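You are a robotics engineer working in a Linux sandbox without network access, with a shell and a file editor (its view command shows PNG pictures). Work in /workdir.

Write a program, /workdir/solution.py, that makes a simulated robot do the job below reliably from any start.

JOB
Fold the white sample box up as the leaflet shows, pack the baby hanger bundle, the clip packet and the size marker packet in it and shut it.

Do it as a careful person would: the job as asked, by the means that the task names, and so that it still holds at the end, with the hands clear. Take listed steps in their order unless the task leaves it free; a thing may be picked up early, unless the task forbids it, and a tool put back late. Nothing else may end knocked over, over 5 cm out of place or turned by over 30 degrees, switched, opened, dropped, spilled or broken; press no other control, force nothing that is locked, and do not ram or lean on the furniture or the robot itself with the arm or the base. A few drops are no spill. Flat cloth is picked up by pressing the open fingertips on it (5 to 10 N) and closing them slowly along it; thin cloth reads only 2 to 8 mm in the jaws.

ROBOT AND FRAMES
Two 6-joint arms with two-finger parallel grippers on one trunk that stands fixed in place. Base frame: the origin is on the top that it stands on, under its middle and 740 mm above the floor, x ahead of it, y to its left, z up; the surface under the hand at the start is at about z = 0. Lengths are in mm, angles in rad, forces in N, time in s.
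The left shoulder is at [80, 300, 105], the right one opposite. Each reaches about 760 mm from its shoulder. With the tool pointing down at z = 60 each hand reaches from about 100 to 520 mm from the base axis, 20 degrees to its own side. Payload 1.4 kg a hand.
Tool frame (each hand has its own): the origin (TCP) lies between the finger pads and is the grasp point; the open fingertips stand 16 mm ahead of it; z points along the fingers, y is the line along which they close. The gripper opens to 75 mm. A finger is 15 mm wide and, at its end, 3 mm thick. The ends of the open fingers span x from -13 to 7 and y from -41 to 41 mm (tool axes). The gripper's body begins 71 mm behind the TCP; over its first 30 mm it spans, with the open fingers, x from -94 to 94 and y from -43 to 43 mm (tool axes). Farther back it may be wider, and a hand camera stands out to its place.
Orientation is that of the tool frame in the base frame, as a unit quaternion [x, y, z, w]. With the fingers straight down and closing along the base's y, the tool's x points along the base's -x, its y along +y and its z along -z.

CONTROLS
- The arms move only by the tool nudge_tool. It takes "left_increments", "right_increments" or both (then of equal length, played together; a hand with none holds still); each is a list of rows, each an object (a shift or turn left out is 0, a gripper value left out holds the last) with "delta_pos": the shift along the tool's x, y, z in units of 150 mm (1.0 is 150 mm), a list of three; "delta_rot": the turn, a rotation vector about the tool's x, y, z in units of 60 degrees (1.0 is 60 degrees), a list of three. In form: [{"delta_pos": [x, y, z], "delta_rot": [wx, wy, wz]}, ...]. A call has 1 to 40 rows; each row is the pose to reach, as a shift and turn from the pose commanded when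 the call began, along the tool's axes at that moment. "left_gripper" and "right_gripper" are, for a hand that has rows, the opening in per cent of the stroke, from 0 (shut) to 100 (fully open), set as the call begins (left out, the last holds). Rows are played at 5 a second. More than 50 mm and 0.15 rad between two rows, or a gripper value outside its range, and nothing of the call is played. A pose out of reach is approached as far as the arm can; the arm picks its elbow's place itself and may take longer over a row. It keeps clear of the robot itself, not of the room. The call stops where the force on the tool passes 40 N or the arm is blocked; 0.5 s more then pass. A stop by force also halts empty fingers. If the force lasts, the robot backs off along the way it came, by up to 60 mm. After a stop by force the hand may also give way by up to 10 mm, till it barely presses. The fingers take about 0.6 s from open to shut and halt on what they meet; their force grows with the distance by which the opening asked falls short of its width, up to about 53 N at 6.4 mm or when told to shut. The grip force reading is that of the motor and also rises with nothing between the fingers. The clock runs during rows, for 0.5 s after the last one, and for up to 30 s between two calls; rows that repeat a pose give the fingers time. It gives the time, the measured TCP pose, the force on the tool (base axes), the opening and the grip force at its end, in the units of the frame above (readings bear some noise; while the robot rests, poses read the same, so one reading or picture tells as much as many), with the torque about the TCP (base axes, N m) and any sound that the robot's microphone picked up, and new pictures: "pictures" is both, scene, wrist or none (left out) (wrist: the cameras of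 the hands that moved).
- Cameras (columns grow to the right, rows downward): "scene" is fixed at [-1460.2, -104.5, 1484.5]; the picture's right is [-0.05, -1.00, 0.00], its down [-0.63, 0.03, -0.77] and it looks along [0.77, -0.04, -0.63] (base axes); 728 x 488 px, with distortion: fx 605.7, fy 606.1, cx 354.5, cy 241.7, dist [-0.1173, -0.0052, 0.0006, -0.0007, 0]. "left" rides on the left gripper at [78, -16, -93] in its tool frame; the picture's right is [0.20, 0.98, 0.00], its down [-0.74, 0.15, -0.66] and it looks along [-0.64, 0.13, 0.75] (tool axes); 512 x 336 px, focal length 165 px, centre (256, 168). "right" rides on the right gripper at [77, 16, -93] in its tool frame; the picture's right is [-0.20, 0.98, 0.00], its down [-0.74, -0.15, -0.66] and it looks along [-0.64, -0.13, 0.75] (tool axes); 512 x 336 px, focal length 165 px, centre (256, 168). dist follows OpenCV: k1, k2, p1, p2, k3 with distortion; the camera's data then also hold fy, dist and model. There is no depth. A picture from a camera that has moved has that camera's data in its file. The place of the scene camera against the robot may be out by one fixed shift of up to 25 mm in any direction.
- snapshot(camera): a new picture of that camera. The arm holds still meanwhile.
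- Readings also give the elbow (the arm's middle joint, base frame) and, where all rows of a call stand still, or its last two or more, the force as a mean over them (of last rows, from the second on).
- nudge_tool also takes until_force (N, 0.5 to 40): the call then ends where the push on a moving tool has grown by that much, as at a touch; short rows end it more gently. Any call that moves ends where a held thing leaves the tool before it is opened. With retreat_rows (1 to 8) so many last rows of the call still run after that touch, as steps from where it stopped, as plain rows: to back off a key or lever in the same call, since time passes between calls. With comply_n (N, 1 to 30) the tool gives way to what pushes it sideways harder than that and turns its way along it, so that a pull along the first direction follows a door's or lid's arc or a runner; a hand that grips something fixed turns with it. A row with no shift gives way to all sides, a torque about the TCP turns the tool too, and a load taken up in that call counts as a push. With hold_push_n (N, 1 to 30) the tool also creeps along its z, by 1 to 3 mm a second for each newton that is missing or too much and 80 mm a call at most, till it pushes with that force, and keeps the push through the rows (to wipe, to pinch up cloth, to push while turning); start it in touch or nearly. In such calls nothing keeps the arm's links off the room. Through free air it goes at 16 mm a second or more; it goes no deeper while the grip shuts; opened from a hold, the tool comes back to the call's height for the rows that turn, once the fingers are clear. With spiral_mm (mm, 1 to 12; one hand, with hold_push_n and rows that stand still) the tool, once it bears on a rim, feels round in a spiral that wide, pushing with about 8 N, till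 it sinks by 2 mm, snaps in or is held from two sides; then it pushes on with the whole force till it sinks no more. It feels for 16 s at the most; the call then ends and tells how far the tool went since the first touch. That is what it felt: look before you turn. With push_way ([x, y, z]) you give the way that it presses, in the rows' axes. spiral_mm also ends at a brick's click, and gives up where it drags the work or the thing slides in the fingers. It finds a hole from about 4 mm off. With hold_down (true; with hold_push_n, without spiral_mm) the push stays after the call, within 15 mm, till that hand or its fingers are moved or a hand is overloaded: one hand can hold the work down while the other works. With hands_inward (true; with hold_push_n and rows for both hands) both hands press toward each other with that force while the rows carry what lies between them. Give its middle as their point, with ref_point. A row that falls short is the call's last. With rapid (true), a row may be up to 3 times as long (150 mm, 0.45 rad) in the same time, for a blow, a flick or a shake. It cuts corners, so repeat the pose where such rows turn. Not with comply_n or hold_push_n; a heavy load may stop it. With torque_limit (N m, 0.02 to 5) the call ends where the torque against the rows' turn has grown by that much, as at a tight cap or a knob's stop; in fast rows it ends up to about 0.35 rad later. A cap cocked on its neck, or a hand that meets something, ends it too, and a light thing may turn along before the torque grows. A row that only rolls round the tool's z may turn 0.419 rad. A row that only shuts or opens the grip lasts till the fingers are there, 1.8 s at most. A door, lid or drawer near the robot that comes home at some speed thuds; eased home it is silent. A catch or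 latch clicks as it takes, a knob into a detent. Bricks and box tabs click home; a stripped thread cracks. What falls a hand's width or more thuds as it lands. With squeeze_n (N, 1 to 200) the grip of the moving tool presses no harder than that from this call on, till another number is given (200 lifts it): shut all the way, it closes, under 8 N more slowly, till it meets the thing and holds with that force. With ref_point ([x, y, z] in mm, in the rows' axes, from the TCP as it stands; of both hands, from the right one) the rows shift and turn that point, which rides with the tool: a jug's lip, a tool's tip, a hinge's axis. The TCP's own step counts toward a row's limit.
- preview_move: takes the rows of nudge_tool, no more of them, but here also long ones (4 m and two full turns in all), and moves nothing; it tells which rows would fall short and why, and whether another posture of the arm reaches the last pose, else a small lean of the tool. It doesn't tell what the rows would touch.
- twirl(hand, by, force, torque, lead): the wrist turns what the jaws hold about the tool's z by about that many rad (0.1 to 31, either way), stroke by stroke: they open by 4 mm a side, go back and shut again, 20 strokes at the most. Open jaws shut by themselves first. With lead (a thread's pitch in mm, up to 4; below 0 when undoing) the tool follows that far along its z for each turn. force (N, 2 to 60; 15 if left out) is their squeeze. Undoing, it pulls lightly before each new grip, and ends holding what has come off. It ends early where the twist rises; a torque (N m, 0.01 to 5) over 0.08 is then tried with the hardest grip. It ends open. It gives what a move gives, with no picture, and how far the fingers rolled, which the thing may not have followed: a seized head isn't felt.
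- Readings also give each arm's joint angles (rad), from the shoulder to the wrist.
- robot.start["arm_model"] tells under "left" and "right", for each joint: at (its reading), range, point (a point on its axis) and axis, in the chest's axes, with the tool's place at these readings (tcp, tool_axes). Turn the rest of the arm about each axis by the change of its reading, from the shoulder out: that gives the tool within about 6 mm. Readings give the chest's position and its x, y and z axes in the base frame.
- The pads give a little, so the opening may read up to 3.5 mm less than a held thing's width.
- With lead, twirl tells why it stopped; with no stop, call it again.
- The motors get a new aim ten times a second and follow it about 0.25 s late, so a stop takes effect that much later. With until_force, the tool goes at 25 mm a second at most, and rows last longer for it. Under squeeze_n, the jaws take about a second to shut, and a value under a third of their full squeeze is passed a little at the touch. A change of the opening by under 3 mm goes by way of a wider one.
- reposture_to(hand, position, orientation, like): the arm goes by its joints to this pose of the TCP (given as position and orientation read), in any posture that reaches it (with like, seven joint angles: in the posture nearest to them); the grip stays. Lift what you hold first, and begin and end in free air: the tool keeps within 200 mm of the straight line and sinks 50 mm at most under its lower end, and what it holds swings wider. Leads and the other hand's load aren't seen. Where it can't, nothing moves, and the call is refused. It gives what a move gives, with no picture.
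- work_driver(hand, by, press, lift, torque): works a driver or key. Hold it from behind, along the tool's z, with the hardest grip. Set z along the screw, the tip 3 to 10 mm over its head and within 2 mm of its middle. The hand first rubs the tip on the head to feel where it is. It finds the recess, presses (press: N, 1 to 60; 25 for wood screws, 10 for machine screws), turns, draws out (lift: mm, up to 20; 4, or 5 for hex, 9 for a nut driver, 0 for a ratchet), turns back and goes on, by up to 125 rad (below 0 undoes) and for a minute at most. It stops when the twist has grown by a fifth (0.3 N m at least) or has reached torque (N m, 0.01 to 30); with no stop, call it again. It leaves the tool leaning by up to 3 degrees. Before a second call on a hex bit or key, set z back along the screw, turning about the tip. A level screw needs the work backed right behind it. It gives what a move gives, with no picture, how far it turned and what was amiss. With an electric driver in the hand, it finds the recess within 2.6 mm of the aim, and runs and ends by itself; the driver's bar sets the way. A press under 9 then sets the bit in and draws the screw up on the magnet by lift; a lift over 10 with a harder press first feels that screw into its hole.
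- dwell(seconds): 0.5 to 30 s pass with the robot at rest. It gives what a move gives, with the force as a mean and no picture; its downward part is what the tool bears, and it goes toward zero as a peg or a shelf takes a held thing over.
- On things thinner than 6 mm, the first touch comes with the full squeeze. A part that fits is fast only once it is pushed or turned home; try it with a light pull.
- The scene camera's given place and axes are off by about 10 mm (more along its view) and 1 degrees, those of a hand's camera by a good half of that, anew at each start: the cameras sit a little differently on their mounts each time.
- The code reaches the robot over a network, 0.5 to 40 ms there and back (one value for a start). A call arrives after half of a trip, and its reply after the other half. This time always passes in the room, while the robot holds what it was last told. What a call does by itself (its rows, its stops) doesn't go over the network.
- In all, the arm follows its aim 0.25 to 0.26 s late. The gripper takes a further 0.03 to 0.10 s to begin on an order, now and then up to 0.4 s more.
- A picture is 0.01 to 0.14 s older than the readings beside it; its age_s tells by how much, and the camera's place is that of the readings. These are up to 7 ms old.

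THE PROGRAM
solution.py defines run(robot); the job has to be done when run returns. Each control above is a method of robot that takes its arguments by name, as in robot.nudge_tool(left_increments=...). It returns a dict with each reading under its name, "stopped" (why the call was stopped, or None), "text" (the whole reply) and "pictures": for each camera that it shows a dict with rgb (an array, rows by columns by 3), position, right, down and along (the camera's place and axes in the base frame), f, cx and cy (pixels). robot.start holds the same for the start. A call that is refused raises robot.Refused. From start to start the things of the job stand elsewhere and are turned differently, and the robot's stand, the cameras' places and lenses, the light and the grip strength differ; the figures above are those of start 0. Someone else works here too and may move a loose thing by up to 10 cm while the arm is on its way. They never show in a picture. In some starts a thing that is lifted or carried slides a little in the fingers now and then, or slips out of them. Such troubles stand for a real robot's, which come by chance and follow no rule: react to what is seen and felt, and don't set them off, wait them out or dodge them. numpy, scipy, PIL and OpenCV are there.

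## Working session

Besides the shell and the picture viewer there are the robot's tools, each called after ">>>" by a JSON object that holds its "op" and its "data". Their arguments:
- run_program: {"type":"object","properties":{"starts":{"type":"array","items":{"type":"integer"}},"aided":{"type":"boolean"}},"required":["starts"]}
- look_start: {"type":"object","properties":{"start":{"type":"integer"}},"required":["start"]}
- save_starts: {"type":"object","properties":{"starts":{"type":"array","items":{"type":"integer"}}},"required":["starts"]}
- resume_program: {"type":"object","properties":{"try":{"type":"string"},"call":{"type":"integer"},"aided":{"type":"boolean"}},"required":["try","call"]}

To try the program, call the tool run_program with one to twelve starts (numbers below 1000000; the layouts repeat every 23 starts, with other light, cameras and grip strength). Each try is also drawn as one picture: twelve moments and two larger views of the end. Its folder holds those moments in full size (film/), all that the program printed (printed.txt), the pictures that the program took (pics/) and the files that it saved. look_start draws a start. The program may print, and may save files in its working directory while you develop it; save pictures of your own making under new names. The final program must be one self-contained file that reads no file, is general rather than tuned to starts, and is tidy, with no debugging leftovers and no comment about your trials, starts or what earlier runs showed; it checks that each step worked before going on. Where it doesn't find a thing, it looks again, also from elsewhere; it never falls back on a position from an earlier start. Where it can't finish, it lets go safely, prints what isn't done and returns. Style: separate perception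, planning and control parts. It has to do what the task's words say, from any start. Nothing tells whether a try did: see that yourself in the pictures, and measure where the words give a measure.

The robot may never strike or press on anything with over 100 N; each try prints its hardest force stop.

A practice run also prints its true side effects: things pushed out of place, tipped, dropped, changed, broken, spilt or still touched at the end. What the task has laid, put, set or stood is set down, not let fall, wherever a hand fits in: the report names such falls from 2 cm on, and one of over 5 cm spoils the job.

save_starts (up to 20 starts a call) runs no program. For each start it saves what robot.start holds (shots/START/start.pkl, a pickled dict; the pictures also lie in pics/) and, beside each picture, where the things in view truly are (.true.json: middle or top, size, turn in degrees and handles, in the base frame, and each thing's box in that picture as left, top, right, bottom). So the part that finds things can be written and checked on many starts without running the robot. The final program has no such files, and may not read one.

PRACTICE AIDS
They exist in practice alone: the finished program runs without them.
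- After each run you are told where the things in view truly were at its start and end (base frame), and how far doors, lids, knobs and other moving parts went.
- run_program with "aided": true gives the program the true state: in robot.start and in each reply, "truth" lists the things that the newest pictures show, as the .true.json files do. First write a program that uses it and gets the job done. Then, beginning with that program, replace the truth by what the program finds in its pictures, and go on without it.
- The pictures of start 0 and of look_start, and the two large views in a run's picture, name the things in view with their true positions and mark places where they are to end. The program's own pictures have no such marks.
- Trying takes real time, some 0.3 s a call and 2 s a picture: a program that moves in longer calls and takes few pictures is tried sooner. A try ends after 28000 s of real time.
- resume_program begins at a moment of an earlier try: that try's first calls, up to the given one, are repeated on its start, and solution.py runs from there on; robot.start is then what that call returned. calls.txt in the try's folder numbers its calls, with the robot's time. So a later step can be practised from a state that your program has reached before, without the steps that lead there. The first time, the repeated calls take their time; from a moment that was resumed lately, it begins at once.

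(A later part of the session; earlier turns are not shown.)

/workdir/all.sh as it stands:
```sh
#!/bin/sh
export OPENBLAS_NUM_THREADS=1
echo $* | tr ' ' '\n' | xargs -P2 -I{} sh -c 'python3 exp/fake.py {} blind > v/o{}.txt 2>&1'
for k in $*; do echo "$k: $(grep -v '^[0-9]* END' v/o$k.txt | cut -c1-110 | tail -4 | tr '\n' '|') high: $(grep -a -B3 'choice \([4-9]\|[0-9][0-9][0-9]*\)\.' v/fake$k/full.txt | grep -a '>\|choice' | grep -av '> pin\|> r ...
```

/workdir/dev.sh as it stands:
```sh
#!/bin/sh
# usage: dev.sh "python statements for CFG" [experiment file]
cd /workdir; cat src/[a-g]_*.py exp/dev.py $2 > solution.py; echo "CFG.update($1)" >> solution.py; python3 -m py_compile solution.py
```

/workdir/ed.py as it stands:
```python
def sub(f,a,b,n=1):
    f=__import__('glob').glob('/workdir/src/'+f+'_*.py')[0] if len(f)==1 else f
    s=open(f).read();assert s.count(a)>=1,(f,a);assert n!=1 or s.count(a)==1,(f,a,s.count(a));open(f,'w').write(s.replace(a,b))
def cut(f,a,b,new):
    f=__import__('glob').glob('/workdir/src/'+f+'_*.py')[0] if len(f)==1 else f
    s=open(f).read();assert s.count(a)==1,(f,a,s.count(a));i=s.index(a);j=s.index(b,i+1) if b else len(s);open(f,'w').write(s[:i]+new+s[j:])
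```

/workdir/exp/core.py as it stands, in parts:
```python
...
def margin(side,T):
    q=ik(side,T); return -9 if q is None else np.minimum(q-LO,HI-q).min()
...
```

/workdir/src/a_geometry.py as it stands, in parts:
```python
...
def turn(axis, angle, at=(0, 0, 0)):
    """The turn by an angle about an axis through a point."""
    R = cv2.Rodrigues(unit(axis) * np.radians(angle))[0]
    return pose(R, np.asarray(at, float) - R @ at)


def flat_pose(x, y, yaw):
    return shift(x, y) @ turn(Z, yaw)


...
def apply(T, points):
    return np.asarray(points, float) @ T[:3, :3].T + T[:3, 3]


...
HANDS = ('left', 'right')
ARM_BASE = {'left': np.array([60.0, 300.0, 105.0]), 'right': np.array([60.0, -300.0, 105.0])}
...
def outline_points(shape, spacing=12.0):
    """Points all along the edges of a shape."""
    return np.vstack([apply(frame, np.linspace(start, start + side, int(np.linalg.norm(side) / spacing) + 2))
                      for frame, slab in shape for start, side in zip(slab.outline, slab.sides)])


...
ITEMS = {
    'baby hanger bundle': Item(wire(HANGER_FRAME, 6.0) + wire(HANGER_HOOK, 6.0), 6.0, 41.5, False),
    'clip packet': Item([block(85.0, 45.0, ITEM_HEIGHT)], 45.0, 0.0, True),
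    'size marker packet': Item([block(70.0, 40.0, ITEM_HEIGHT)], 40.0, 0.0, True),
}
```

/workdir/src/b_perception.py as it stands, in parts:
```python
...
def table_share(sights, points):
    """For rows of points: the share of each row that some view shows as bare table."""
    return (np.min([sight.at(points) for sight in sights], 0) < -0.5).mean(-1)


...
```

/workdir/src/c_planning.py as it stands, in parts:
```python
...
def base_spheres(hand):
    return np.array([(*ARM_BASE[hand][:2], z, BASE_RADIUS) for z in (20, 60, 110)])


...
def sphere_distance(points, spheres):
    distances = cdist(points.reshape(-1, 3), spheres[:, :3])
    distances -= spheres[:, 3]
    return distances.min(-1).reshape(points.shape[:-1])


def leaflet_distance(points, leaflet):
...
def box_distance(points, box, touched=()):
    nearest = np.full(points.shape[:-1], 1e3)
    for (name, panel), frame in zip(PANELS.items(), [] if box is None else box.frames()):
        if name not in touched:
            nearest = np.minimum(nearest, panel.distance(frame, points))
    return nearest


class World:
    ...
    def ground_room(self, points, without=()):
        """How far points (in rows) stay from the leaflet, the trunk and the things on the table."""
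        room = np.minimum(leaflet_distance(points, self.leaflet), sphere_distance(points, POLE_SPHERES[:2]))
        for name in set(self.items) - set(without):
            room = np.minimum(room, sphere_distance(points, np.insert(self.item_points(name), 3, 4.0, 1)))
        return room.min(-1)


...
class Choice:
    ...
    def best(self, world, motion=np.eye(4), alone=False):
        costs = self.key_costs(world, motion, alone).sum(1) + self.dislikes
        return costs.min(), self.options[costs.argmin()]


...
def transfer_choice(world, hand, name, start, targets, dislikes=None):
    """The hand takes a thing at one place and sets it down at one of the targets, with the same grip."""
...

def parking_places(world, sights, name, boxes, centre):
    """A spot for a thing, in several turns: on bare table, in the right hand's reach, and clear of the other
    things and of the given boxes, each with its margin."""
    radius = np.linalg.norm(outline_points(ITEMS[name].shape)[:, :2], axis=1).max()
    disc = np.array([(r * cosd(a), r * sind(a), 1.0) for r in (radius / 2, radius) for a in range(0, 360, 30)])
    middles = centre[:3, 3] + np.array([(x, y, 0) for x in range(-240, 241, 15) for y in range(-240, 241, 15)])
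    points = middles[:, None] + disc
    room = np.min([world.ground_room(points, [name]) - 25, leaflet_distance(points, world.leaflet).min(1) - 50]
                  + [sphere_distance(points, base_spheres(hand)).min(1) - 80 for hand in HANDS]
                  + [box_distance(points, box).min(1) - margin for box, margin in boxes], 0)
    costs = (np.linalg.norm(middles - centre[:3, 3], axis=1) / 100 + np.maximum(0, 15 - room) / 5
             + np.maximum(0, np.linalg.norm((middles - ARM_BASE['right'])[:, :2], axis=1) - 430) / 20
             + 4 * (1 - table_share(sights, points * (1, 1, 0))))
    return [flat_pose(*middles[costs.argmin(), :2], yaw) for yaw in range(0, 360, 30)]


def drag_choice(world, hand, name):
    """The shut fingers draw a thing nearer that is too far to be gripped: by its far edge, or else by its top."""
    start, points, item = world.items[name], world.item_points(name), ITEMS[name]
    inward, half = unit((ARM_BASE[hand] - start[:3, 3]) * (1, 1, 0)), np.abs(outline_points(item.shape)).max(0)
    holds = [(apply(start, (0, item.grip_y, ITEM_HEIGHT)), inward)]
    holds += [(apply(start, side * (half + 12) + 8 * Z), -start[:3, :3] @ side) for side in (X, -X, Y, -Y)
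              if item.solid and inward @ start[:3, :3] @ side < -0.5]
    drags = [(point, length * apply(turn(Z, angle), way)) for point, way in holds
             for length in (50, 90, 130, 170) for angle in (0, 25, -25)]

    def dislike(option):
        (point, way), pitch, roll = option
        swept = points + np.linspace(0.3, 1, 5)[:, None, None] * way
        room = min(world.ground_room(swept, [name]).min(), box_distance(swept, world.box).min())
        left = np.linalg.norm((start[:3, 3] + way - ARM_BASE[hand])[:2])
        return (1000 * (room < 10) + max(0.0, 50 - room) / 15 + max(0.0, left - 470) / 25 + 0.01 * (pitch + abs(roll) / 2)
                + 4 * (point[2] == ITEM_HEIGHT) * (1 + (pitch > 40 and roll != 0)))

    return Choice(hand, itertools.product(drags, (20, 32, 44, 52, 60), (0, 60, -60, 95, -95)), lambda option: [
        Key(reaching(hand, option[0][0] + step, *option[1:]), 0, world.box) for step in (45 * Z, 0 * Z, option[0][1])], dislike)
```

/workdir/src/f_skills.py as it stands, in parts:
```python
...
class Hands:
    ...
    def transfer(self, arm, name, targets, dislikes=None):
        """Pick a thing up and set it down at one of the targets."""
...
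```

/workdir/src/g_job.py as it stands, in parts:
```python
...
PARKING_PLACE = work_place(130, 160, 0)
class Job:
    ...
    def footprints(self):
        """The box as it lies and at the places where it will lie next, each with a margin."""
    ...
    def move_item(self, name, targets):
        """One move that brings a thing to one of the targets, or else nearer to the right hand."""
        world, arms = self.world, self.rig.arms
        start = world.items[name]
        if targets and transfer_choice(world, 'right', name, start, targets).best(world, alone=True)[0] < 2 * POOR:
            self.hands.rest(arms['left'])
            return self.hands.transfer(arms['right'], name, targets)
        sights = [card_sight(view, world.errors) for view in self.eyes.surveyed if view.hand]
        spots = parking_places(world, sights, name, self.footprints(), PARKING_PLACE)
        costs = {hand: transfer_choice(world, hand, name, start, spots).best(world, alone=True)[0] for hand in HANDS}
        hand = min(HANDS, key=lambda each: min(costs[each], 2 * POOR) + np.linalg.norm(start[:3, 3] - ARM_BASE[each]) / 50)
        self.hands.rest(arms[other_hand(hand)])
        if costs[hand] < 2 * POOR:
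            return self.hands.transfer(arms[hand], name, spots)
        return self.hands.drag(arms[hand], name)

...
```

```bash
cd /workdir && cat ed.py && python3 - <<'E'
from ed import *
cut('c','def parking_places(','def drag_choice(','''def parking_places(world, sights, name, boxes, centre):
    """For each turn of a thing the best spot, and its cost: on bare table, in the right hand's reach, and clear of
    the other things and of the given boxes, each with its margin."""
    cells = np.moveaxis(np.mgrid[-36:37, -36:37, 0:1], 0, -1).reshape(73, 73, 3)
    points = (centre[:3, 3] + 10 * cells + Z).reshape(-1, 3)
    room = np.min([world.ground_room(points[:, None], [name]) - 25, leaflet_distance(points, world.leaflet) - 50]
                  + [sphere_distance(points, base_spheres(hand)) - 80 for hand in HANDS]
                  + [box_distance(points, box) - margin for box, margin in boxes], 0)
    tight, unseen = np.maximum(0, 15 - room) / 5, 1 - table_share(sights, points[:, None] - Z)
    middles, spots = np.flatnonzero(np.abs(cells).max(-1) <= 25), []
    for yaw in range(0, 360, 30):
        outline = apply(turn(Z, yaw), outline_points(ITEMS[name].shape))
        under = middles[:, None] + np.unique(np.round(outline / 10).astype(int) @ (73, 1, 0))
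        grips = points[middles] + apply(turn(Z, yaw), ITEMS[name].grip_y * Y) - ARM_BASE['right']
        costs = (np.linalg.norm(points[middles] - centre[:3, 3], axis=1) / 100 + tight[under].max(1)
                 + np.maximum(0, np.linalg.norm(grips[:, :2], axis=1) - 430) ** 2 / 300 + 4 * unseen[under].mean(1))
        spots.append((flat_pose(*points[middles[costs.argmin()], :2], yaw), costs.min()))
    places, costs = zip(*spots)
    return places, np.array(costs) - min(costs)


''')
sub('g','''        spots = parking_places(world, sights, name, self.footprints(), PARKING_PLACE)
        costs = {hand: transfer_choice(world, hand, name, start, spots).best(world, alone=True)[0] for hand in HANDS}''','''        spots = parking_places(world, sights, name, self.footprints(), PARKING_PLACE)
        costs = {hand: transfer_choice(world, hand, name, start, *spots).best(world, alone=True)[0] for hand in HANDS}''')
sub('g','return self.hands.transfer(arms[hand], name, spots)','return self.hands.transfer(arms[hand], name, *spots)')
E
grep -n "def parking_places" -A26 src/c_planning.py | tail -8; ./dev.sh "last=12"; time ./all.sh 5 7
```

```text
def sub(f,a,b,n=1):
    f=__import__('glob').glob('/workdir/src/'+f+'_*.py')[0] if len(f)==1 else f
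    s=open(f).read();assert s.count(a)>=1,(f,a);assert n!=1 or s.count(a)==1,(f,a,s.count(a));open(f,'w').write(s.replace(a,b))
def cut(f,a,b,new):
    f=__import__('glob').glob('/workdir/src/'+f+'_*.py')[0] if len(f)==1 else f
    s=open(f).read();assert s.count(a)==1,(f,a,s.count(a));i=s.index(a);j=s.index(b,i+1) if b else len(s);open(f,'w').write(s[:i]+new+s[j:])
857-
858-
859-def drag_choice(world, hand, name):
860-    """The shut fingers draw a thing nearer that is too far to be gripped: by its far edge, or else by its top."""
861-    start, points, item = world.items[name], world.item_points(name), ITEMS[name]
862-    inward, half = unit((ARM_BASE[hand] - start[:3, 3]) * (1, 1, 0)), np.abs(outline_points(item.shape)).max(0)
863-    holds = [(apply(start, (0, item.grip_y, ITEM_HEIGHT)), inward)]
864-    holds += [(apply(start, side * (half + 12) + 8 * Z), -start[:3, :3] @ side) for side in (X, -X, Y, -Y)
5: 543 sim 1019 real 95 cpu 94 mem 126| high: :2000.0; :2000.0; :2000.0; :9.6; transfer right size:9.6; transfer right size:2000.0; transfer right size:25.8; transfer right size:18.4; 
7: 532 sim 984 real 100 cpu 97 mem 247| high: :2000.0; :2000.0; :2000.0; :1000.4; :1000.4; 
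real	1m41.138s
user	3m11.446s
sys	0m0.758s
```

```bash
cd /workdir && grep -n "> \|choice\|==\|trying" v/fake5/full.txt | awk '/== 11/{p=1} p' | head -70 | cut -c1-140; cat v/o5.txt v/o7.txt
```

```text
512:431 == 11 pack the things t783
513:431    choice 2000.0 (Style(along=0, lean=0, flip=0), 0)
514:431    choice 0.0 (Style(along=0, lean=0, flip=1), 5)
515:431    choice 1.6 (Style(along=0, lean=25, flip=1), 7)
516:431  > rest right
518:432  > transfer left baby hanger bundle  
519:432    choice 0.0 (Style(along=0, lean=0, flip=1), 5)
529:441    choice 0.7 (Style(along=0, lean=0, flip=0), 0)
530:441  > rest left
532:442  > transfer right baby hanger bundle 
533:442    choice 0.7 (Style(along=0, lean=0, flip=0), 0)
543:452    choice 25.8 (Style(along=0, lean=38, flip=1), 0)
544:452    choice 1.4 (Style(along=0, lean=12, flip=1), 5)
545:452    choice 18.4 (Style(along=0, lean=38, flip=1), 9)
546:452  > rest right
548:453  > transfer left clip packet  
549:453    choice 1.4 (Style(along=0, lean=12, flip=1), 5)
559:462    choice 0.3 (Style(along=0, lean=12, flip=1), 0)
560:462  > rest left
562:463  > transfer right clip packet 
563:463    choice 0.3 (Style(along=0, lean=12, flip=1), 0)
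573:472    choice 0.2 (Style(along=0, lean=-12, flip=0), 1)
574:472  > rest left
575:472  > transfer right size marker packet 
576:472    choice 0.2 (Style(along=0, lean=-12, flip=0), 1)
586:481 == 12 shut the lid t911
587:481  > slide (372 -6 27)
588:481  > rest left
595:487  > push_lid
596:487    choice 0.4 Style(along=-60, lean=30, flip=1)
597:487    choice 0.0 LidWay(along=70, yaw=0, roll=-100, pitches=(45, 30))
600:489  > swing_lid  134.0
614:502  > straddle_hinge
615:502    choice 0.7 (30, -40)
616:502    choice 0.0 Style(along=10, lean=0, flip=0)
628:513  > tuck_in 
629:513    choice 0.2 Style(along=-20, lean=20, flip=1)
650:533  > press_lid
651:533    choice 0.0 Style(along=0, lean=0, flip=1)
659:541  > back_off right
660:541  > back_off left
661:541  > rest left
663:542  > rest right
543 END {'fw': 90, 'wt': 90, 'iw': 90, 'bw': 90, 'l': 90, 't': 90, 'ls': 90, 'llw': 91, 'lfe': 90, 'lbe': 84, 'rs': 90, 'rlw': 91, 'rfe': 90, 'rbe': 84}
543 sim 1019 real 95 cpu 94 mem 126
532 END {'fw': 90, 'wt': 90, 'iw': 90, 'bw': 90, 'l': 90, 't': 90, 'ls': 90, 'llw': 91, 'lfe': 90, 'lbe': 84, 'rs': 90, 'rlw': 91, 'rfe': 90, 'rbe': 84}
532 sim 984 real 100 cpu 97 mem 247
```

```bash
cd /workdir && (nohup nice -n 19 ./all.sh 8 9 10 11 12 13 14 15 16 17 18 19 20 21 22 > v/all_out.txt 2>&1 &) ; sleep 1; echo started
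```

```text
started
```

>>> {"op": "run_program", "data": {"starts": [0,1,3,4,6,7,9,10,13,15,17,20], "aided": true}}

```text
start 0: the program ran to its end; ended at 991 s after 560 calls; force stops 1, the hardest at 40 N; side effects: samples lid is still touched; picture: runs/068_start0/film.png
truly, at the start (base frame, mm): white sample box middle [243.0, -441.0, 2.0], turned 54.0 degrees; baby hanger bundle middle [149.0, 102.0, 8.0], turned 105.0 degrees; white sample box inside top [242.0, -440.0, 3.0], turned 54.0 degrees; clip packet middle [509.0, 78.0, 9.0], turned -92.0 degrees; size marker packet middle [502.0, -578.0, 9.0], turned -163.0 degrees; white sample box left front ear middle [257.0, -624.0, 2.0], turned to -0.0 degrees (shut 90.0, open 0.0); white sample box left side middle [161.0, -556.0, 2.0], turned to 0.0 degrees (shut 90.0, open 0.0); white sample box left back ear middle [66.0, -487.0, 2.0], turned to 0.0 degrees (shut 90.0, open 0.0); white sample box front wall middle [341.0, -512.0, 2.0], turned to -0.0 degrees (shut 90.0, open 0.0); white sample box wall top middle [368.0, -531.0, 2.0], turned to -0.0 degrees (shut 90.0, open 0.0); white sample box inner wall middle [394.0, -549.0, 2.0], turned to -0.0 degrees (shut 90.0, open 0.0); white sample box back wall middle [145.0, -371.0, 2.0], turned to -0.0 degrees (shut 90.0, open 0.0); white sample box left lid wing middle [-27.0, -407.0, 2.0], turned to 0.0 degrees (shut 90.0, open 0.0); white sample box right front ear middle [421.0, -396.0, 2.0], turned to -0.0 degrees (shut 90.0, open 0.0); white sample box right side middle [325.0, -327.0, 2.0], turned to 0.0 degrees (shut 90.0, open 0.0); white sample box lid middle [51.0, -304.0, 2.0], turned to 0.0 degrees (shut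 90.0, open 0.0)
truly, at the end (base frame, mm): white sample box middle [287.0, -399.0, 2.0], turned 53.0 degrees; baby hanger bundle middle [149.0, 102.0, 8.0], turned 105.0 degrees; white sample box inside top [285.0, -398.0, 3.0], turned 53.0 degrees; clip packet middle [509.0, 78.0, 9.0], turned -92.0 degrees; size marker packet middle [502.0, -578.0, 9.0], turned -163.0 degrees; white sample box right lid wing middle [175.0, -150.0, 2.0], turned to 0.4 degrees (shut 90.0, open 0.0); white sample box right back ear middle [266.0, -234.0, 30.0], turned to -12.0 degrees (shut 90.0, open 0.0); white sample box lid middle [99.0, -256.0, 2.0], turned to 0.1 degrees (shut 90.0, open 0.0); white sample box back wall middle [191.0, -326.0, 2.0], turned to -0.1 degrees (shut 90.0, open 0.0); white sample box left side middle [219.0, -488.0, 31.0], turned to 88.8 degrees (shut 90.0, open 0.0); white sample box inner wall middle [365.0, -459.0, 59.0], turned to 74.6 degrees (shut 90.0, open 0.0); white sample box right side middle [355.0, -310.0, 31.0], turned to 88.3 degrees (shut 90.0, open 0.0); white sample box front wall middle [374.0, -465.0, 25.0], turned to 52.2 degrees (shut 90.0, open 0.0); white sample box left front ear middle [307.0, -519.0, 31.0], turned to 88.3 degrees (shut 90.0, open 0.0); white sample box right front ear middle [408.0, -387.0, 31.0], turned to 87.4 degrees (shut 90.0, open 0.0); white sample box wall top middle [388.0, -476.0, 51.0], turned to 43.4 degrees (shut 90.0, open 0.0)
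truly, parts that move: white sample box left front ear turns from 90 (shut) to 0 (open) degrees: -0 at the start, -34.3 to 152.4 on the way, 88.3 at the end; white sample box left side turns from 90 (shut) to 0 (open) degrees: 0 at the start, 0 to 149.6 on the way, 88.8 at the end; white sample box left back ear turns from 90 (shut) to 0 (open) degrees: 0 at the start, -34.6 to 0.1 on the way, -15.7 at the end; white sample box front wall turns from 90 (shut) to 0 (open) degrees: -0 at the start, -0.3 to 90.6 on the way, 52.2 at the end; white sample box wall top turns from 90 (shut) to 0 (open) degrees: -0 at the start, -0.5 to 83 on the way, 43.4 at the end; white sample box inner wall turns from 90 (shut) to 0 (open) degrees: -0 at the start, -0 to 128.3 on the way, 74.6 at the end; white sample box back wall turns from 90 (shut) to 0 (open) degrees: -0 at the start, -3.1 to 3.9 on the way, -0.1 at the end; white sample box left lid wing turns from 90 (shut) to 0 (open) degrees: 0 at the start, 0 to 0.3 on the way, 0.3 at the end
214 BAD look err(-0.4 1.4 -0.0) rfe0+12
244 BAD look err(0.4 1.2 -0.6) rfe-12+12
560 FAIL step 6 Failure('2 tries did not do it') [('lock_front', 2773), ('fold', 2684), ('until', 2675)]
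560 sim 991 real 1913 cpu 153 mem 244

start 1: the program ran to its end; ended at 1810 s after 976 calls; force stops 1, the hardest at 40 N; side effects: none; picture: runs/068_start1/film.png
truly, at the start (base frame, mm): white sample box middle [266.0, -372.0, 2.0], turned 43.0 degrees; baby hanger bundle middle [127.0, 149.0, 8.0], turned -178.0 degrees; clip packet middle [342.0, 316.0, 9.0], turned 121.0 degrees; size marker packet middle [582.0, -619.0, 9.0], turned -58.0 degrees; white sample box right side middle [369.0, -276.0, 2.0], turned to 0.0 degrees (shut 90.0, open 0.0); white sample box right front ear middle [449.0, -363.0, 2.0], turned to -0.0 degrees (shut 90.0, open 0.0); white sample box right back ear middle [289.0, -190.0, 2.0], turned to 0.0 degrees (shut 90.0, open 0.0); leaflet middle [522.0, -116.0, 133.0], turned -37.0 degrees; white sample box front wall middle [348.0, -461.0, 2.0], turned to -0.0 degrees (shut 90.0, open 0.0); white sample box wall top middle [370.0, -484.0, 2.0], turned to -0.0 degrees (shut 90.0, open 0.0); white sample box inner wall middle [392.0, -508.0, 2.0], turned to -0.0 degrees (shut 90.0, open 0.0); white sample box back wall middle [184.0, -284.0, 2.0], turned to -0.0 degrees (shut 90.0, open 0.0); white sample box right lid wing middle [198.0, -108.0, 2.0], turned to 0.0 degrees (shut 90.0, open 0.0); white sample box left side middle [163.0, -468.0, 2.0], turned to 0.0 degrees (shut 90.0, open 0.0); white sample box left front ear middle [243.0, -554.0, 2.0], turned to -0.0 degrees (shut 90.0, open 0.0); white sample box lid middle [105.0, -199.0, 2.0], turned to 0.0 degrees (shut 90.0, open 0.0)
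truly, at the end (base frame, mm): white sample box middle [371.0, -400.0, 2.0], turned 36.0 degrees; baby hanger bundle middle [127.0, 149.0, 8.0], turned -178.0 degrees; white sample box inside top [370.0, -399.0, 3.0], turned 36.0 degrees; clip packet middle [342.0, 316.0, 9.0], turned 121.0 degrees; size marker packet middle [201.0, 25.0, 9.0], turned 0.0 degrees; white sample box left side middle [281.0, -466.0, 31.0], turned to 89.2 degrees (shut 90.0, open 0.0); white sample box left back ear middle [251.0, -375.0, 31.0], turned to 84.7 degrees (shut 90.0, open 0.0); white sample box left front ear middle [357.0, -520.0, 31.0], turned to 89.6 degrees (shut 90.0, open 0.0); white sample box lid flap middle [176.0, -132.0, 25.0], turned to 69.4 degrees (shut 90.0, open 0.0); white sample box wall top middle [423.0, -471.0, 60.0], turned to 84.3 degrees (shut 90.0, open 0.0); white sample box inner wall middle [421.0, -468.0, 32.0], turned to 95.0 degrees (shut 90.0, open 0.0); white sample box right lid wing middle [315.0, -143.0, 25.0], turned to 91.2 degrees (shut 90.0, open 0.0); white sample box front wall middle [425.0, -474.0, 31.0], turned to 89.5 degrees (shut 90.0, open 0.0); white sample box back wall middle [300.0, -302.0, 2.0], turned to 0.7 degrees (shut 90.0, open 0.0); white sample box right back ear middle [384.0, -278.0, 31.0], turned to 84.8 degrees (shut 90.0, open 0.0); white sample box lid middle [232.0, -209.0, 2.0], turned to -0.9 degrees (shut 90.0, open 0.0)
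truly, parts that move: white sample box right side turns from 90 (shut) to 0 (open) degrees: 0 at the start, 0 to 149 on the way, 88.9 at the end; white sample box right front ear turns from 90 (shut) to 0 (open) degrees: -0 at the start, -31.7 to 146.2 on the way, 89.6 at the end; white sample box right back ear turns from 90 (shut) to 0 (open) degrees: 0 at the start, -32.1 to 151.5 on the way, 84.8 at the end; white sample box front wall turns from 90 (shut) to 0 (open) degrees: -0 at the start, -0.2 to 90.5 on the way, 89.5 at the end; white sample box wall top turns from 90 (shut) to 0 (open) degrees: -0 at the start, -1.1 to 89.6 on the way, 84.3 at the end; white sample box inner wall turns from 90 (shut) to 0 (open) degrees: -0 at the start, -0 to 126.8 on the way, 95 at the end; white sample box back wall turns from 90 (shut) to 0 (open) degrees: -0 at the start, -3.9 to 18 on the way, 0.7 at the end; white sample box right lid wing turns from 90 (shut) to 0 (open) degrees: 0 at the start, 0 to 161.4 on the way, 91.2 at the end
268 BAD look err(-0.6 1.3 0.3) rfe-15+13 rbe-15+14
303 BAD look err(-1.1 -1.2 -0.1) rfe-15+13 rbe-15+14
895 BAD look err(1.8 7.0 0.3) fw90-7 wt84+5 iw95-5 t69+13 llw93-4 lbe85+7 rbe85+6
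922 BAD look err(0.2 6.4 0.4) fw90-7 wt84+5 iw95-5 t69+11 llw93-4 lbe85+7 rlw91-7 rbe85+9
949 BAD look err(0.6 2.0 0.0) fw90-7 wt84+5 iw95-5 t69+11 llw93-4 rlw91-7 rbe85+5
976 BAD look err(0.3 5.0 0.1) fw90-7 wt84+5 iw95-6 t69+9 llw93-4 lbe85+8 rlw91-7 rbe85+6
976 FAIL step 10 Failure('1 tries did not do it') [('fold_back_wall', 2794), ('fold', 2684), ('until', 2675)]
976 sim 1810 real 3158 cpu 274 mem 248

start 3: the program ran to its end; ended at 1799 s after 961 calls; force stops 0; side effects: none; picture: runs/068_start3/film.png
truly, at the start (base frame, mm): white sample box middle [386.0, -392.0, 2.0], turned 46.0 degrees; baby hanger bundle middle [298.0, 95.0, 8.0], turned 16.0 degrees; white sample box inside top [384.0, -390.0, 3.0], turned 46.0 degrees; clip packet middle [422.0, 191.0, 9.0], turned -69.0 degrees; size marker packet middle [543.0, -647.0, 9.0], turned 106.0 degrees; white sample box right back ear middle [399.0, -209.0, 2.0], turned to 0.0 degrees (shut 90.0, open 0.0); white sample box right side middle [484.0, -291.0, 2.0], turned to 0.0 degrees (shut 90.0, open 0.0); white sample box back wall middle [299.0, -307.0, 2.0], turned to -0.0 degrees (shut 90.0, open 0.0); white sample box right front ear middle [568.0, -373.0, 2.0], turned to -0.0 degrees (shut 90.0, open 0.0); leaflet middle [553.0, -124.0, 133.0], turned -46.0 degrees; white sample box right lid wing middle [304.0, -131.0, 2.0], turned to 0.0 degrees (shut 90.0, open 0.0); white sample box lid middle [216.0, -227.0, 2.0], turned to 0.0 degrees (shut 90.0, open 0.0); white sample box front wall middle [472.0, -476.0, 2.0], turned to -0.0 degrees (shut 90.0, open 0.0); white sample box wall top middle [496.0, -498.0, 2.0], turned to -0.0 degrees (shut 90.0, open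 0.0); white sample box left back ear middle [203.0, -410.0, 2.0], turned to 0.0 degrees (shut 90.0, open 0.0); white sample box left side middle [288.0, -493.0, 2.0], turned to 0.0 degrees (shut 90.0, open 0.0)
truly, at the end (base frame, mm): white sample box middle [386.0, -410.0, 2.0], turned 28.0 degrees; baby hanger bundle middle [298.0, 95.0, 8.0], turned 16.0 degrees; white sample box inside top [385.0, -409.0, 3.0], turned 28.0 degrees; clip packet middle [422.0, 191.0, 9.0], turned -69.0 degrees; size marker packet middle [217.0, 17.0, 9.0], turned -32.0 degrees; white sample box right back ear middle [415.0, -291.0, 31.0], turned to 84.1 degrees (shut 90.0, open 0.0); white sample box right side middle [484.0, -357.0, 31.0], turned to 89.8 degrees (shut 90.0, open 0.0); white sample box lid flap middle [229.0, -119.0, 25.0], turned to 70.1 degrees (shut 90.0, open 0.0); white sample box back wall middle [329.0, -304.0, 2.0], turned to 0.3 degrees (shut 90.0, open 0.0); white sample box right lid wing middle [366.0, -148.0, 24.0], turned to 90.9 degrees (shut 90.0, open 0.0); white sample box wall top middle [428.0, -488.0, 60.0], turned to 87.3 degrees (shut 90.0, open 0.0); white sample box left back ear middle [270.0, -369.0, 31.0], turned to 83.8 degrees (shut 90.0, open 0.0); white sample box right front ear middle [500.0, -449.0, 31.0], turned to 89.6 degrees (shut 90.0, open 0.0); white sample box inner wall middle [426.0, -485.0, 31.0], turned to 92.0 degrees (shut 90.0, open 0.0); white sample box front wall middle [430.0, -491.0, 31.0], turned to 89.5 degrees (shut 90.0, open 0.0); white sample box lid middle [274.0, -202.0, 2.0], turned to -0.5 degrees (shut 90.0, open 0.0)
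truly, parts that move: white sample box right back ear turns from 90 (shut) to 0 (open) degrees: 0 at the start, -32.6 to 151.4 on the way, 84.1 at the end; white sample box right side turns from 90 (shut) to 0 (open) degrees: 0 at the start, 0 to 149.1 on the way, 89.8 at the end; white sample box back wall turns from 90 (shut) to 0 (open) degrees: -0 at the start, -4.1 to 10.8 on the way, 0.3 at the end; white sample box right front ear turns from 90 (shut) to 0 (open) degrees: -0 at the start, -32.2 to 147.8 on the way, 89.6 at the end; white sample box right lid wing turns from 90 (shut) to 0 (open) degrees: 0 at the start, 0 to 160.6 on the way, 90.9 at the end; white sample box lid turns from 90 (shut) to 0 (open) degrees: 0 at the start, -0.5 to 10.2 on the way, -0.5 at the end; white sample box front wall turns from 90 (shut) to 0 (open) degrees: -0 at the start, -0.3 to 91.2 on the way, 89.5 at the end; white sample box wall top turns from 90 (shut) to 0 (open) degrees: -0 at the start, -1.5 to 90.4 on the way, 87.3 at the end
569 trying again, as the right hand cannot reach where it is needed
848 BAD look err(-0.6 -1.5 -0.4) fw90-12
880 BAD look err(0.1 7.8 0.8) fw90-9 t70+15 ls89-3 lfe90-7 lbe84+10 rlw91+10 rbe84+8
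907 BAD look err(0.6 6.0 0.5) fw90-9 t70+6 ls89-3 llw87-5 lfe90-7 lbe84+10 rlw91-5 rbe84+10
934 BAD look err(-0.2 7.4 0.7) fw90-9 t70+15 ls89-3 lfe90-7 lbe84+12 rbe84+9
961 BAD look err(1.1 7.3 0.5) fw90-9 t70+7 ls89-3 llw87-5 lfe90-7 lbe84+7 rlw91-7 rbe84+9
961 FAIL step 10 Failure('1 tries did not do it') [('fold_back_wall', 2794), ('fold', 2684), ('until', 2675)]
961 sim 1799 real 3010 cpu 295 mem 247

start 4: the program ran to its end; ended at 2063 s after 1188 calls; force stops 1, the hardest at 40 N; side effects: none; picture: runs/068_start4/film.png
truly, at the start (base frame, mm): white sample box middle [302.0, -429.0, 2.0], turned 65.0 degrees; baby hanger bundle middle [265.0, 208.0, 8.0], turned 139.0 degrees; white sample box inside top [301.0, -429.0, 3.0], turned 65.0 degrees; clip packet middle [496.0, 152.0, 9.0], turned 27.0 degrees; size marker packet middle [603.0, -385.0, 9.0], turned -46.0 degrees; white sample box left side middle [242.0, -557.0, 2.0], turned to 0.0 degrees (shut 90.0, open 0.0); white sample box left back ear middle [136.0, -506.0, 2.0], turned to 0.0 degrees (shut 90.0, open 0.0); white sample box left front ear middle [349.0, -607.0, 2.0], turned to -0.0 degrees (shut 90.0, open 0.0); white sample box left lid wing middle [30.0, -444.0, 2.0], turned to 0.0 degrees (shut 90.0, open 0.0); white sample box back wall middle [193.0, -378.0, 2.0], turned to -0.0 degrees (shut 90.0, open 0.0); white sample box front wall middle [412.0, -481.0, 2.0], turned to -0.0 degrees (shut 90.0, open 0.0); white sample box wall top middle [441.0, -495.0, 2.0], turned to -0.0 degrees (shut 90.0, open 0.0); white sample box inner wall middle [470.0, -508.0, 2.0], turned to -0.0 degrees (shut 90.0, open 0.0); white sample box lid middle [89.0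, -328.0, 2.0], turned to -0.0 degrees (shut 90.0, open 0.0); white sample box right side middle [362.0, -302.0, 2.0], turned to 0.0 degrees (shut 90.0, open 0.0); leaflet middle [469.0, -95.0, 133.0], turned -45.0 degrees
truly, at the end (base frame, mm): white sample box middle [388.0, -418.0, 2.0], turned 36.0 degrees; baby hanger bundle middle [265.0, 208.0, 8.0], turned 139.0 degrees; white sample box inside top [387.0, -417.0, 3.0], turned 36.0 degrees; size marker packet middle [182.0, 33.0, 9.0], turned 61.0 degrees; white sample box wall top middle [441.0, -490.0, 60.0], turned to 83.2 degrees (shut 90.0, open 0.0); white sample box right side middle [478.0, -352.0, 31.0], turned to 89.4 degrees (shut 90.0, open 0.0); white sample box right back ear middle [401.0, -296.0, 31.0], turned to 84.6 degrees (shut 90.0, open 0.0); white sample box inner wall middle [439.0, -486.0, 32.0], turned to 96.1 degrees (shut 90.0, open 0.0); white sample box front wall middle [443.0, -492.0, 31.0], turned to 89.6 degrees (shut 90.0, open 0.0); white sample box lid flap middle [192.0, -151.0, 25.0], turned to 69.2 degrees (shut 90.0, open 0.0); white sample box right front ear middle [507.0, -441.0, 31.0], turned to 89.6 degrees (shut 90.0, open 0.0); white sample box left back ear middle [268.0, -394.0, 31.0], turned to 84.4 degrees (shut 90.0, open 0.0); white sample box back wall middle [317.0, -321.0, 2.0], turned to 0.3 degrees (shut 90.0, open 0.0); white sample box left side middle [298.0, -485.0, 31.0], turned to 89.4 degrees (shut 90.0, open 0.0); white sample box left front ear middle [374.0, -538.0, 31.0], turned to 89.6 degrees (shut 90.0, open 0.0); white sample box right lid wing middle [332.0, -161.0, 24.0], turned to 90.0 degrees (shut 90.0, open 0.0)
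truly, parts that move: white sample box left side turns from 90 (shut) to 0 (open) degrees: 0 at the start, 0 to 147.9 on the way, 89.4 at the end; white sample box left back ear turns from 90 (shut) to 0 (open) degrees: 0 at the start, -27.8 to 150.7 on the way, 84.4 at the end; white sample box left front ear turns from 90 (shut) to 0 (open) degrees: -0 at the start, -27.8 to 151.3 on the way, 89.6 at the end; white sample box left lid wing turns from 90 (shut) to 0 (open) degrees: 0 at the start, 0 to 157.1 on the way, 88.5 at the end; white sample box back wall turns from 90 (shut) to 0 (open) degrees: -0 at the start, -5 to 11.1 on the way, 0.3 at the end; white sample box front wall turns from 90 (shut) to 0 (open) degrees: -0 at the start, -0.2 to 90.7 on the way, 89.6 at the end; white sample box wall top turns from 90 (shut) to 0 (open) degrees: -0 at the start, -1.4 to 91.8 on the way, 83.2 at the end; white sample box inner wall turns from 90 (shut) to 0 (open) degrees: -0 at the start, -0 to 128.7 on the way, 96.1 at the end
502   !! right hand out of reach, approached as far as the arm can: row 1 (row 1: the arm would meet the other arm; short by 12.0 mm and 0.0 rad)
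502 trying again, as a move fell short
885 BAD look err(-0.7 -0.5 0.4) fw90-11 wt84+6 iw95-6 lbe84+8
935 BAD look err(0.1 -0.1 0.2) fw90-11 wt84+6 iw96-6 rlw90+3
1134 BAD look err(1.3 1.2 0.7) wt83+6 iw96-6 l10-10
1188 BAD look err(0.6 0.1 0.6) wt83+6 iw96-7 l10-10
1188 FAIL step 10 Failure('1 tries did not do it') [('fold_back_wall', 2794), ('fold', 2684), ('until', 2675)]
1188 sim 2063 real 3400 cpu 287 mem 249

start 6: the program ran to its end; ended at 1994 s after 1121 calls; force stops 1, the hardest at 40 N; side effects: none; picture: runs/068_start6/film.png
truly, at the start (base frame, mm): white sample box middle [251.0, -350.0, 2.0], turned -144.0 degrees; baby hanger bundle middle [182.0, 35.0, 8.0], turned 66.0 degrees; clip packet middle [315.0, 169.0, 9.0], turned -73.0 degrees; size marker packet middle [654.0, -411.0, 9.0], turned 5.0 degrees; white sample box left side middle [364.0, -266.0, 2.0], turned to 0.0 degrees (shut 90.0, open 0.0); white sample box left back ear middle [434.0, -361.0, 2.0], turned to 0.0 degrees (shut 90.0, open 0.0); white sample box left front ear middle [295.0, -172.0, 2.0], turned to -0.0 degrees (shut 90.0, open 0.0); leaflet middle [481.0, -101.0, 133.0], turned -44.0 degrees; white sample box back wall middle [323.0, -447.0, 2.0], turned to -0.0 degrees (shut 90.0, open 0.0); white sample box left lid wing middle [498.0, -466.0, 2.0], turned to 0.0 degrees (shut 90.0, open 0.0); white sample box front wall middle [180.0, -252.0, 2.0], turned to -0.0 degrees (shut 90.0, open 0.0); white sample box lid middle [391.0, -540.0, 2.0], turned to 0.0 degrees (shut 90.0, open 0.0); white sample box wall top middle [160.0, -226.0, 2.0], turned to -0.0 degrees (shut 90.0, open 0.0); white sample box inner wall middle [141.0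, -201.0, 2.0], turned to -0.0 degrees (shut 90.0, open 0.0); white sample box right side middle [138.0, -433.0, 2.0], turned to 0.0 degrees (shut 90.0, open 0.0); white sample box right back ear middle [208.0, -528.0, 2.0], turned to 0.0 degrees (shut 90.0, open 0.0)
truly, at the end (base frame, mm): white sample box middle [367.0, -382.0, 2.0], turned 36.0 degrees; baby hanger bundle middle [182.0, 35.0, 8.0], turned 66.0 degrees; white sample box inside top [366.0, -381.0, 3.0], turned 36.0 degrees; clip packet middle [315.0, 169.0, 9.0], turned -73.0 degrees; size marker packet middle [82.0, 104.0, 9.0], turned 149.0 degrees; white sample box left back ear middle [247.0, -358.0, 31.0], turned to 84.9 degrees (shut 90.0, open 0.0); white sample box back wall middle [296.0, -285.0, 2.0], turned to 0.2 degrees (shut 90.0, open 0.0); white sample box right back ear middle [380.0, -260.0, 31.0], turned to 84.3 degrees (shut 90.0, open 0.0); white sample box lid flap middle [170.0, -114.0, 24.0], turned to 65.2 degrees (shut 90.0, open 0.0); white sample box left side middle [277.0, -448.0, 31.0], turned to 89.6 degrees (shut 90.0, open 0.0); white sample box right lid wing middle [312.0, -125.0, 24.0], turned to 88.5 degrees (shut 90.0, open 0.0); white sample box right side middle [457.0, -316.0, 31.0], turned to 89.6 degrees (shut 90.0, open 0.0); white sample box wall top middle [419.0, -454.0, 60.0], turned to 83.2 degrees (shut 90.0, open 0.0); white sample box lid middle [227.0, -192.0, 2.0], turned to -0.2 degrees (shut 90.0, open 0.0); white sample box inner wall middle [417.0, -451.0, 32.0], turned to 96.1 degrees (shut 90.0, open 0.0); white sample box left lid wing middle [139.0, -252.0, 24.0], turned to 88.8 degrees (shut 90.0, open 0.0)
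truly, parts that move: white sample box left side turns from 90 (shut) to 0 (open) degrees: 0 at the start, 0 to 148.3 on the way, 89.6 at the end; white sample box left back ear turns from 90 (shut) to 0 (open) degrees: 0 at the start, -28.8 to 150.8 on the way, 84.9 at the end; white sample box left front ear turns from 90 (shut) to 0 (open) degrees: -0 at the start, -28.4 to 152.5 on the way, 89.6 at the end; white sample box back wall turns from 90 (shut) to 0 (open) degrees: -0 at the start, -8.6 to 9.8 on the way, 0.2 at the end; white sample box left lid wing turns from 90 (shut) to 0 (open) degrees: 0 at the start, 0 to 161 on the way, 88.8 at the end; white sample box front wall turns from 90 (shut) to 0 (open) degrees: -0 at the start, -0.6 to 90.6 on the way, 89.6 at the end; white sample box lid turns from 90 (shut) to 0 (open) degrees: 0 at the start, -1 to 9.3 on the way, -0.2 at the end; white sample box wall top turns from 90 (shut) to 0 (open) degrees: -0 at the start, -1.2 to 88.4 on the way, 83.2 at the end
646 trying again, as the box is not where it was
721 BAD look err(-5.2 0.7 -0.8) wt84+5 iw95-6
1040 BAD look err(0.1 7.9 -0.5) fw90-9 wt83+6 iw96-6 lbe85+15 rlw88-4 rbe84+7
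1067 BAD look err(-1.8 6.9 -0.3) fw90-9 wt83+6 iw96-6 l4-4 t65+17 lbe85+9 rbe84+8
1094 BAD look err(-1.6 6.7 -0.2) fw90-9 wt83+6 iw96-6 l9-9 t65+15 lbe85+13 rbe84+8
1121 BAD look err(-0.9 2.6 -0.1) fw90-9 wt83+6 iw96-7 t65+11 llw89+3 lbe85+6 rlw88-5 rbe84+6
1121 FAIL step 10 Failure('1 tries did not do it') [('fold_back_wall', 2794), ('fold', 2684), ('until', 2675)]
1121 sim 1994 real 3260 cpu 269 mem 250

start 7: the program ran to its end; ended at 146 s after 73 calls; force stops 0; side effects: none; picture: runs/068_start7/film.png
truly, at the start (base frame, mm): white sample box middle [316.0, -428.0, 2.0], turned 57.0 degrees; baby hanger bundle middle [148.0, 103.0, 8.0], turned -14.0 degrees; white sample box inside top [315.0, -427.0, 3.0], turned 57.0 degrees; clip packet middle [451.0, 177.0, 9.0], turned -97.0 degrees; size marker packet middle [534.0, -635.0, 9.0], turned 42.0 degrees; white sample box left back ear middle [141.0, -481.0, 2.0], turned to 0.0 degrees (shut 90.0, open 0.0); white sample box left side middle [239.0, -546.0, 2.0], turned to 0.0 degrees (shut 90.0, open 0.0); white sample box back wall middle [215.0, -362.0, 2.0], turned to -0.0 degrees (shut 90.0, open 0.0); white sample box left lid wing middle [44.0, -406.0, 2.0], turned to 0.0 degrees (shut 90.0, open 0.0); white sample box left front ear middle [338.0, -610.0, 2.0], turned to -0.0 degrees (shut 90.0, open 0.0); white sample box lid middle [118.0, -299.0, 2.0], turned to 0.0 degrees (shut 90.0, open 0.0); white sample box front wall middle [417.0, -494.0, 2.0], turned to -0.0 degrees (shut 90.0, open 0.0); white sample box wall top middle [444.0, -512.0, 2.0], turned to -0.0 degrees (shut 90.0, open 0.0); white sample box right back ear middle [294.0, -246.0, 2.0],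 turned to 0.0 degrees (shut 90.0, open 0.0); white sample box inner wall middle [471.0, -529.0, 2.0], turned to -0.0 degrees (shut 90.0, open 0.0); white sample box right side middle [393.0, -310.0, 2.0], turned to 0.0 degrees (shut 90.0, open 0.0)
truly, at the end (base frame, mm): white sample box middle [316.0, -427.0, 2.0], turned 57.0 degrees; baby hanger bundle middle [148.0, 103.0, 8.0], turned -14.0 degrees; white sample box inside top [315.0, -426.0, 3.0], turned 57.0 degrees; size marker packet middle [534.0, -635.0, 9.0], turned 42.0 degrees; white sample box left back ear middle [141.0, -481.0, 2.0], turned to 0.0 degrees (shut 90.0, open 0.0); white sample box left side middle [240.0, -545.0, 2.0], turned to 0.0 degrees (shut 90.0, open 0.0); white sample box left lid wing middle [44.0, -405.0, 2.0], turned to 0.0 degrees (shut 90.0, open 0.0); white sample box back wall middle [215.0, -361.0, 2.0], turned to -0.0 degrees (shut 90.0, open 0.0); white sample box left front ear middle [338.0, -609.0, 2.0], turned to 0.0 degrees (shut 90.0, open 0.0); white sample box lid middle [118.0, -299.0, 2.0], turned to 0.0 degrees (shut 90.0, open 0.0); white sample box right lid wing middle [185.0, -188.0, 2.0], turned to 0.0 degrees (shut 90.0, open 0.0); white sample box front wall middle [417.0, -493.0, 2.0], turned to 0.0 degrees (shut 90.0, open 0.0); leaflet middle [441.0, -111.0, 133.0], turned -49.0 degrees; white sample box wall top middle [445.0, -510.0, 2.0], turned to -0.0 degrees (shut 90.0, open 0.0); white sample box right back ear middle [294.0, -245.0, 2.0], turned to 0.0 degrees (shut 90.0, open 0.0); white sample box inner wall middle [471.0, -528.0, 2.0], turned to -0.0 degrees (shut 90.0, open 0.0)
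truly, parts that move: white sample box left back ear turns from 90 (shut) to 0 (open) degrees: 0 at the start, 0 to 0 on the way, 0 at the end; white sample box left side turns from 90 (shut) to 0 (open) degrees: 0 at the start, 0 to 0 on the way, 0 at the end; white sample box back wall turns from 90 (shut) to 0 (open) degrees: -0 at the start, -0 to -0 on the way, -0 at the end; white sample box left lid wing turns from 90 (shut) to 0 (open) degrees: 0 at the start, 0 to 0 on the way, 0 at the end; white sample box left front ear turns from 90 (shut) to 0 (open) degrees: -0 at the start, -0 to -0 on the way, 0 at the end; white sample box lid turns from 90 (shut) to 0 (open) degrees: 0 at the start, 0 to 0 on the way, 0 at the end; white sample box front wall turns from 90 (shut) to 0 (open) degrees: -0 at the start, -0 to -0 on the way, 0 at the end; white sample box wall top turns from 90 (shut) to 0 (open) degrees: -0 at the start, -0 to -0 on the way, -0 at the end
73 FAIL step 0 Failure('the pictures of the left hand do not agree on where the box is') [('find_all', 2694), ('survey', 2081), ('calibrate', 2112)]
73 sim 145 real 282 cpu 34 mem 176

start 9: the program ran to its end; ended at 1525 s after 881 calls; force stops 2, the hardest at 40 N; side effects: none; picture: runs/068_start9/film.png
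truly, at the start (base frame, mm): white sample box middle [299.0, -267.0, 2.0], turned 37.0 degrees; baby hanger bundle middle [115.0, 161.0, 8.0], turned -147.0 degrees; white sample box inside top [298.0, -265.0, 3.0], turned 37.0 degrees; clip packet middle [369.0, 235.0, 9.0], turned -100.0 degrees; size marker packet middle [620.0, -313.0, 9.0], turned -112.0 degrees; white sample box front wall middle [371.0, -364.0, 2.0], turned to -0.0 degrees (shut 90.0, open 0.0); white sample box right front ear middle [482.0, -277.0, 2.0], turned to -0.0 degrees (shut 90.0, open 0.0); white sample box wall top middle [390.0, -390.0, 2.0], turned to -0.0 degrees (shut 90.0, open 0.0); white sample box right side middle [412.0, -183.0, 2.0], turned to 0.0 degrees (shut 90.0, open 0.0); white sample box inner wall middle [409.0, -415.0, 2.0], turned to -0.0 degrees (shut 90.0, open 0.0); white sample box left front ear middle [256.0, -445.0, 2.0], turned to -0.0 degrees (shut 90.0, open 0.0); white sample box back wall middle [227.0, -170.0, 2.0], turned to -0.0 degrees (shut 90.0, open 0.0); white sample box right back ear middle [342.0, -88.0, 2.0], turned to 0.0 degrees (shut 90.0, open 0.0); white sample box left side middle [186.0, -350.0, 2.0], turned to 0.0 degrees (shut 90.0, open 0.0); leaflet middle [510.0, -26.0, 133.0], turned -45.0 degrees; white sample box left back ear middle [116.0, -256.0, 2.0], turned to 0.0 degrees (shut 90.0, open 0.0)
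truly, at the end (base frame, mm): white sample box middle [452.0, -478.0, 2.0], turned 45.0 degrees; baby hanger bundle middle [115.0, 161.0, 8.0], turned -147.0 degrees; white sample box inside top [450.0, -476.0, 3.0], turned 45.0 degrees; clip packet middle [369.0, 235.0, 9.0], turned -100.0 degrees; size marker packet middle [620.0, -313.0, 9.0], turned -112.0 degrees; white sample box back wall middle [366.0, -393.0, 2.0], turned to -0.0 degrees (shut 90.0, open 0.0); white sample box right back ear middle [444.0, -355.0, 30.0], turned to 83.8 degrees (shut 90.0, open 0.0); white sample box lid middle [283.0, -311.0, 2.0], turned to 0.0 degrees (shut 90.0, open 0.0); white sample box left back ear middle [329.0, -472.0, 31.0], turned to 84.4 degrees (shut 90.0, open 0.0); white sample box right lid wing middle [372.0, -217.0, 4.0], turned to 5.6 degrees (shut 90.0, open 0.0); white sample box right side middle [530.0, -398.0, 31.0], turned to 90.6 degrees (shut 90.0, open 0.0); white sample box left lid wing middle [190.0, -401.0, 2.0], turned to 0.3 degrees (shut 90.0, open 0.0); white sample box lid flap middle [205.0, -233.0, 2.0], turned to 0.8 degrees (shut 90.0, open 0.0); white sample box left side middle [373.0, -557.0, 31.0], turned to 89.1 degrees (shut 90.0, open 0.0); white sample box wall top middle [514.0, -540.0, 60.0], turned to 87.5 degrees (shut 90.0, open 0.0); white sample box inner wall middle [512.0, -537.0, 31.0], turned to 91.8 degrees (shut 90.0, open 0.0)
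truly, parts that move: white sample box front wall turns from 90 (shut) to 0 (open) degrees: -0 at the start, -0.2 to 90.6 on the way, 89.5 at the end; white sample box right front ear turns from 90 (shut) to 0 (open) degrees: -0 at the start, -30.6 to 145 on the way, 89.6 at the end; white sample box wall top turns from 90 (shut) to 0 (open) degrees: -0 at the start, -0.2 to 89.8 on the way, 87.5 at the end; white sample box right side turns from 90 (shut) to 0 (open) degrees: 0 at the start, 0 to 148.8 on the way, 90.6 at the end; white sample box inner wall turns from 90 (shut) to 0 (open) degrees: -0 at the start, -0 to 131.8 on the way, 91.8 at the end; white sample box left front ear turns from 90 (shut) to 0 (open) degrees: -0 at the start, -27.7 to 151 on the way, 89.6 at the end; white sample box back wall turns from 90 (shut) to 0 (open) degrees: -0 at the start, -5.5 to 3.9 on the way, -0 at the end; white sample box right back ear turns from 90 (shut) to 0 (open) degrees: 0 at the start, -31 to 150.7 on the way, 83.8 at the end
248 BAD look err(1.1 -1.7 0.6) rfe-14+13
430 trying again, as a move was stopped in row 2 (right hand): the held thing left the tool; the commanded pose is now the measured one
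881 FAIL step 8 Failure('6 tries did not do it') [('fold_wings', 2785), ('lift', 2737), ('fold', 2684), ('until', 2675)]
881 sim 1525 real 2637 cpu 236 mem 244

start 10: the program ran to its end; ended at 560 s after 366 calls; force stops 1, the hardest at 40 N; side effects: none; picture: runs/068_start10/film.png
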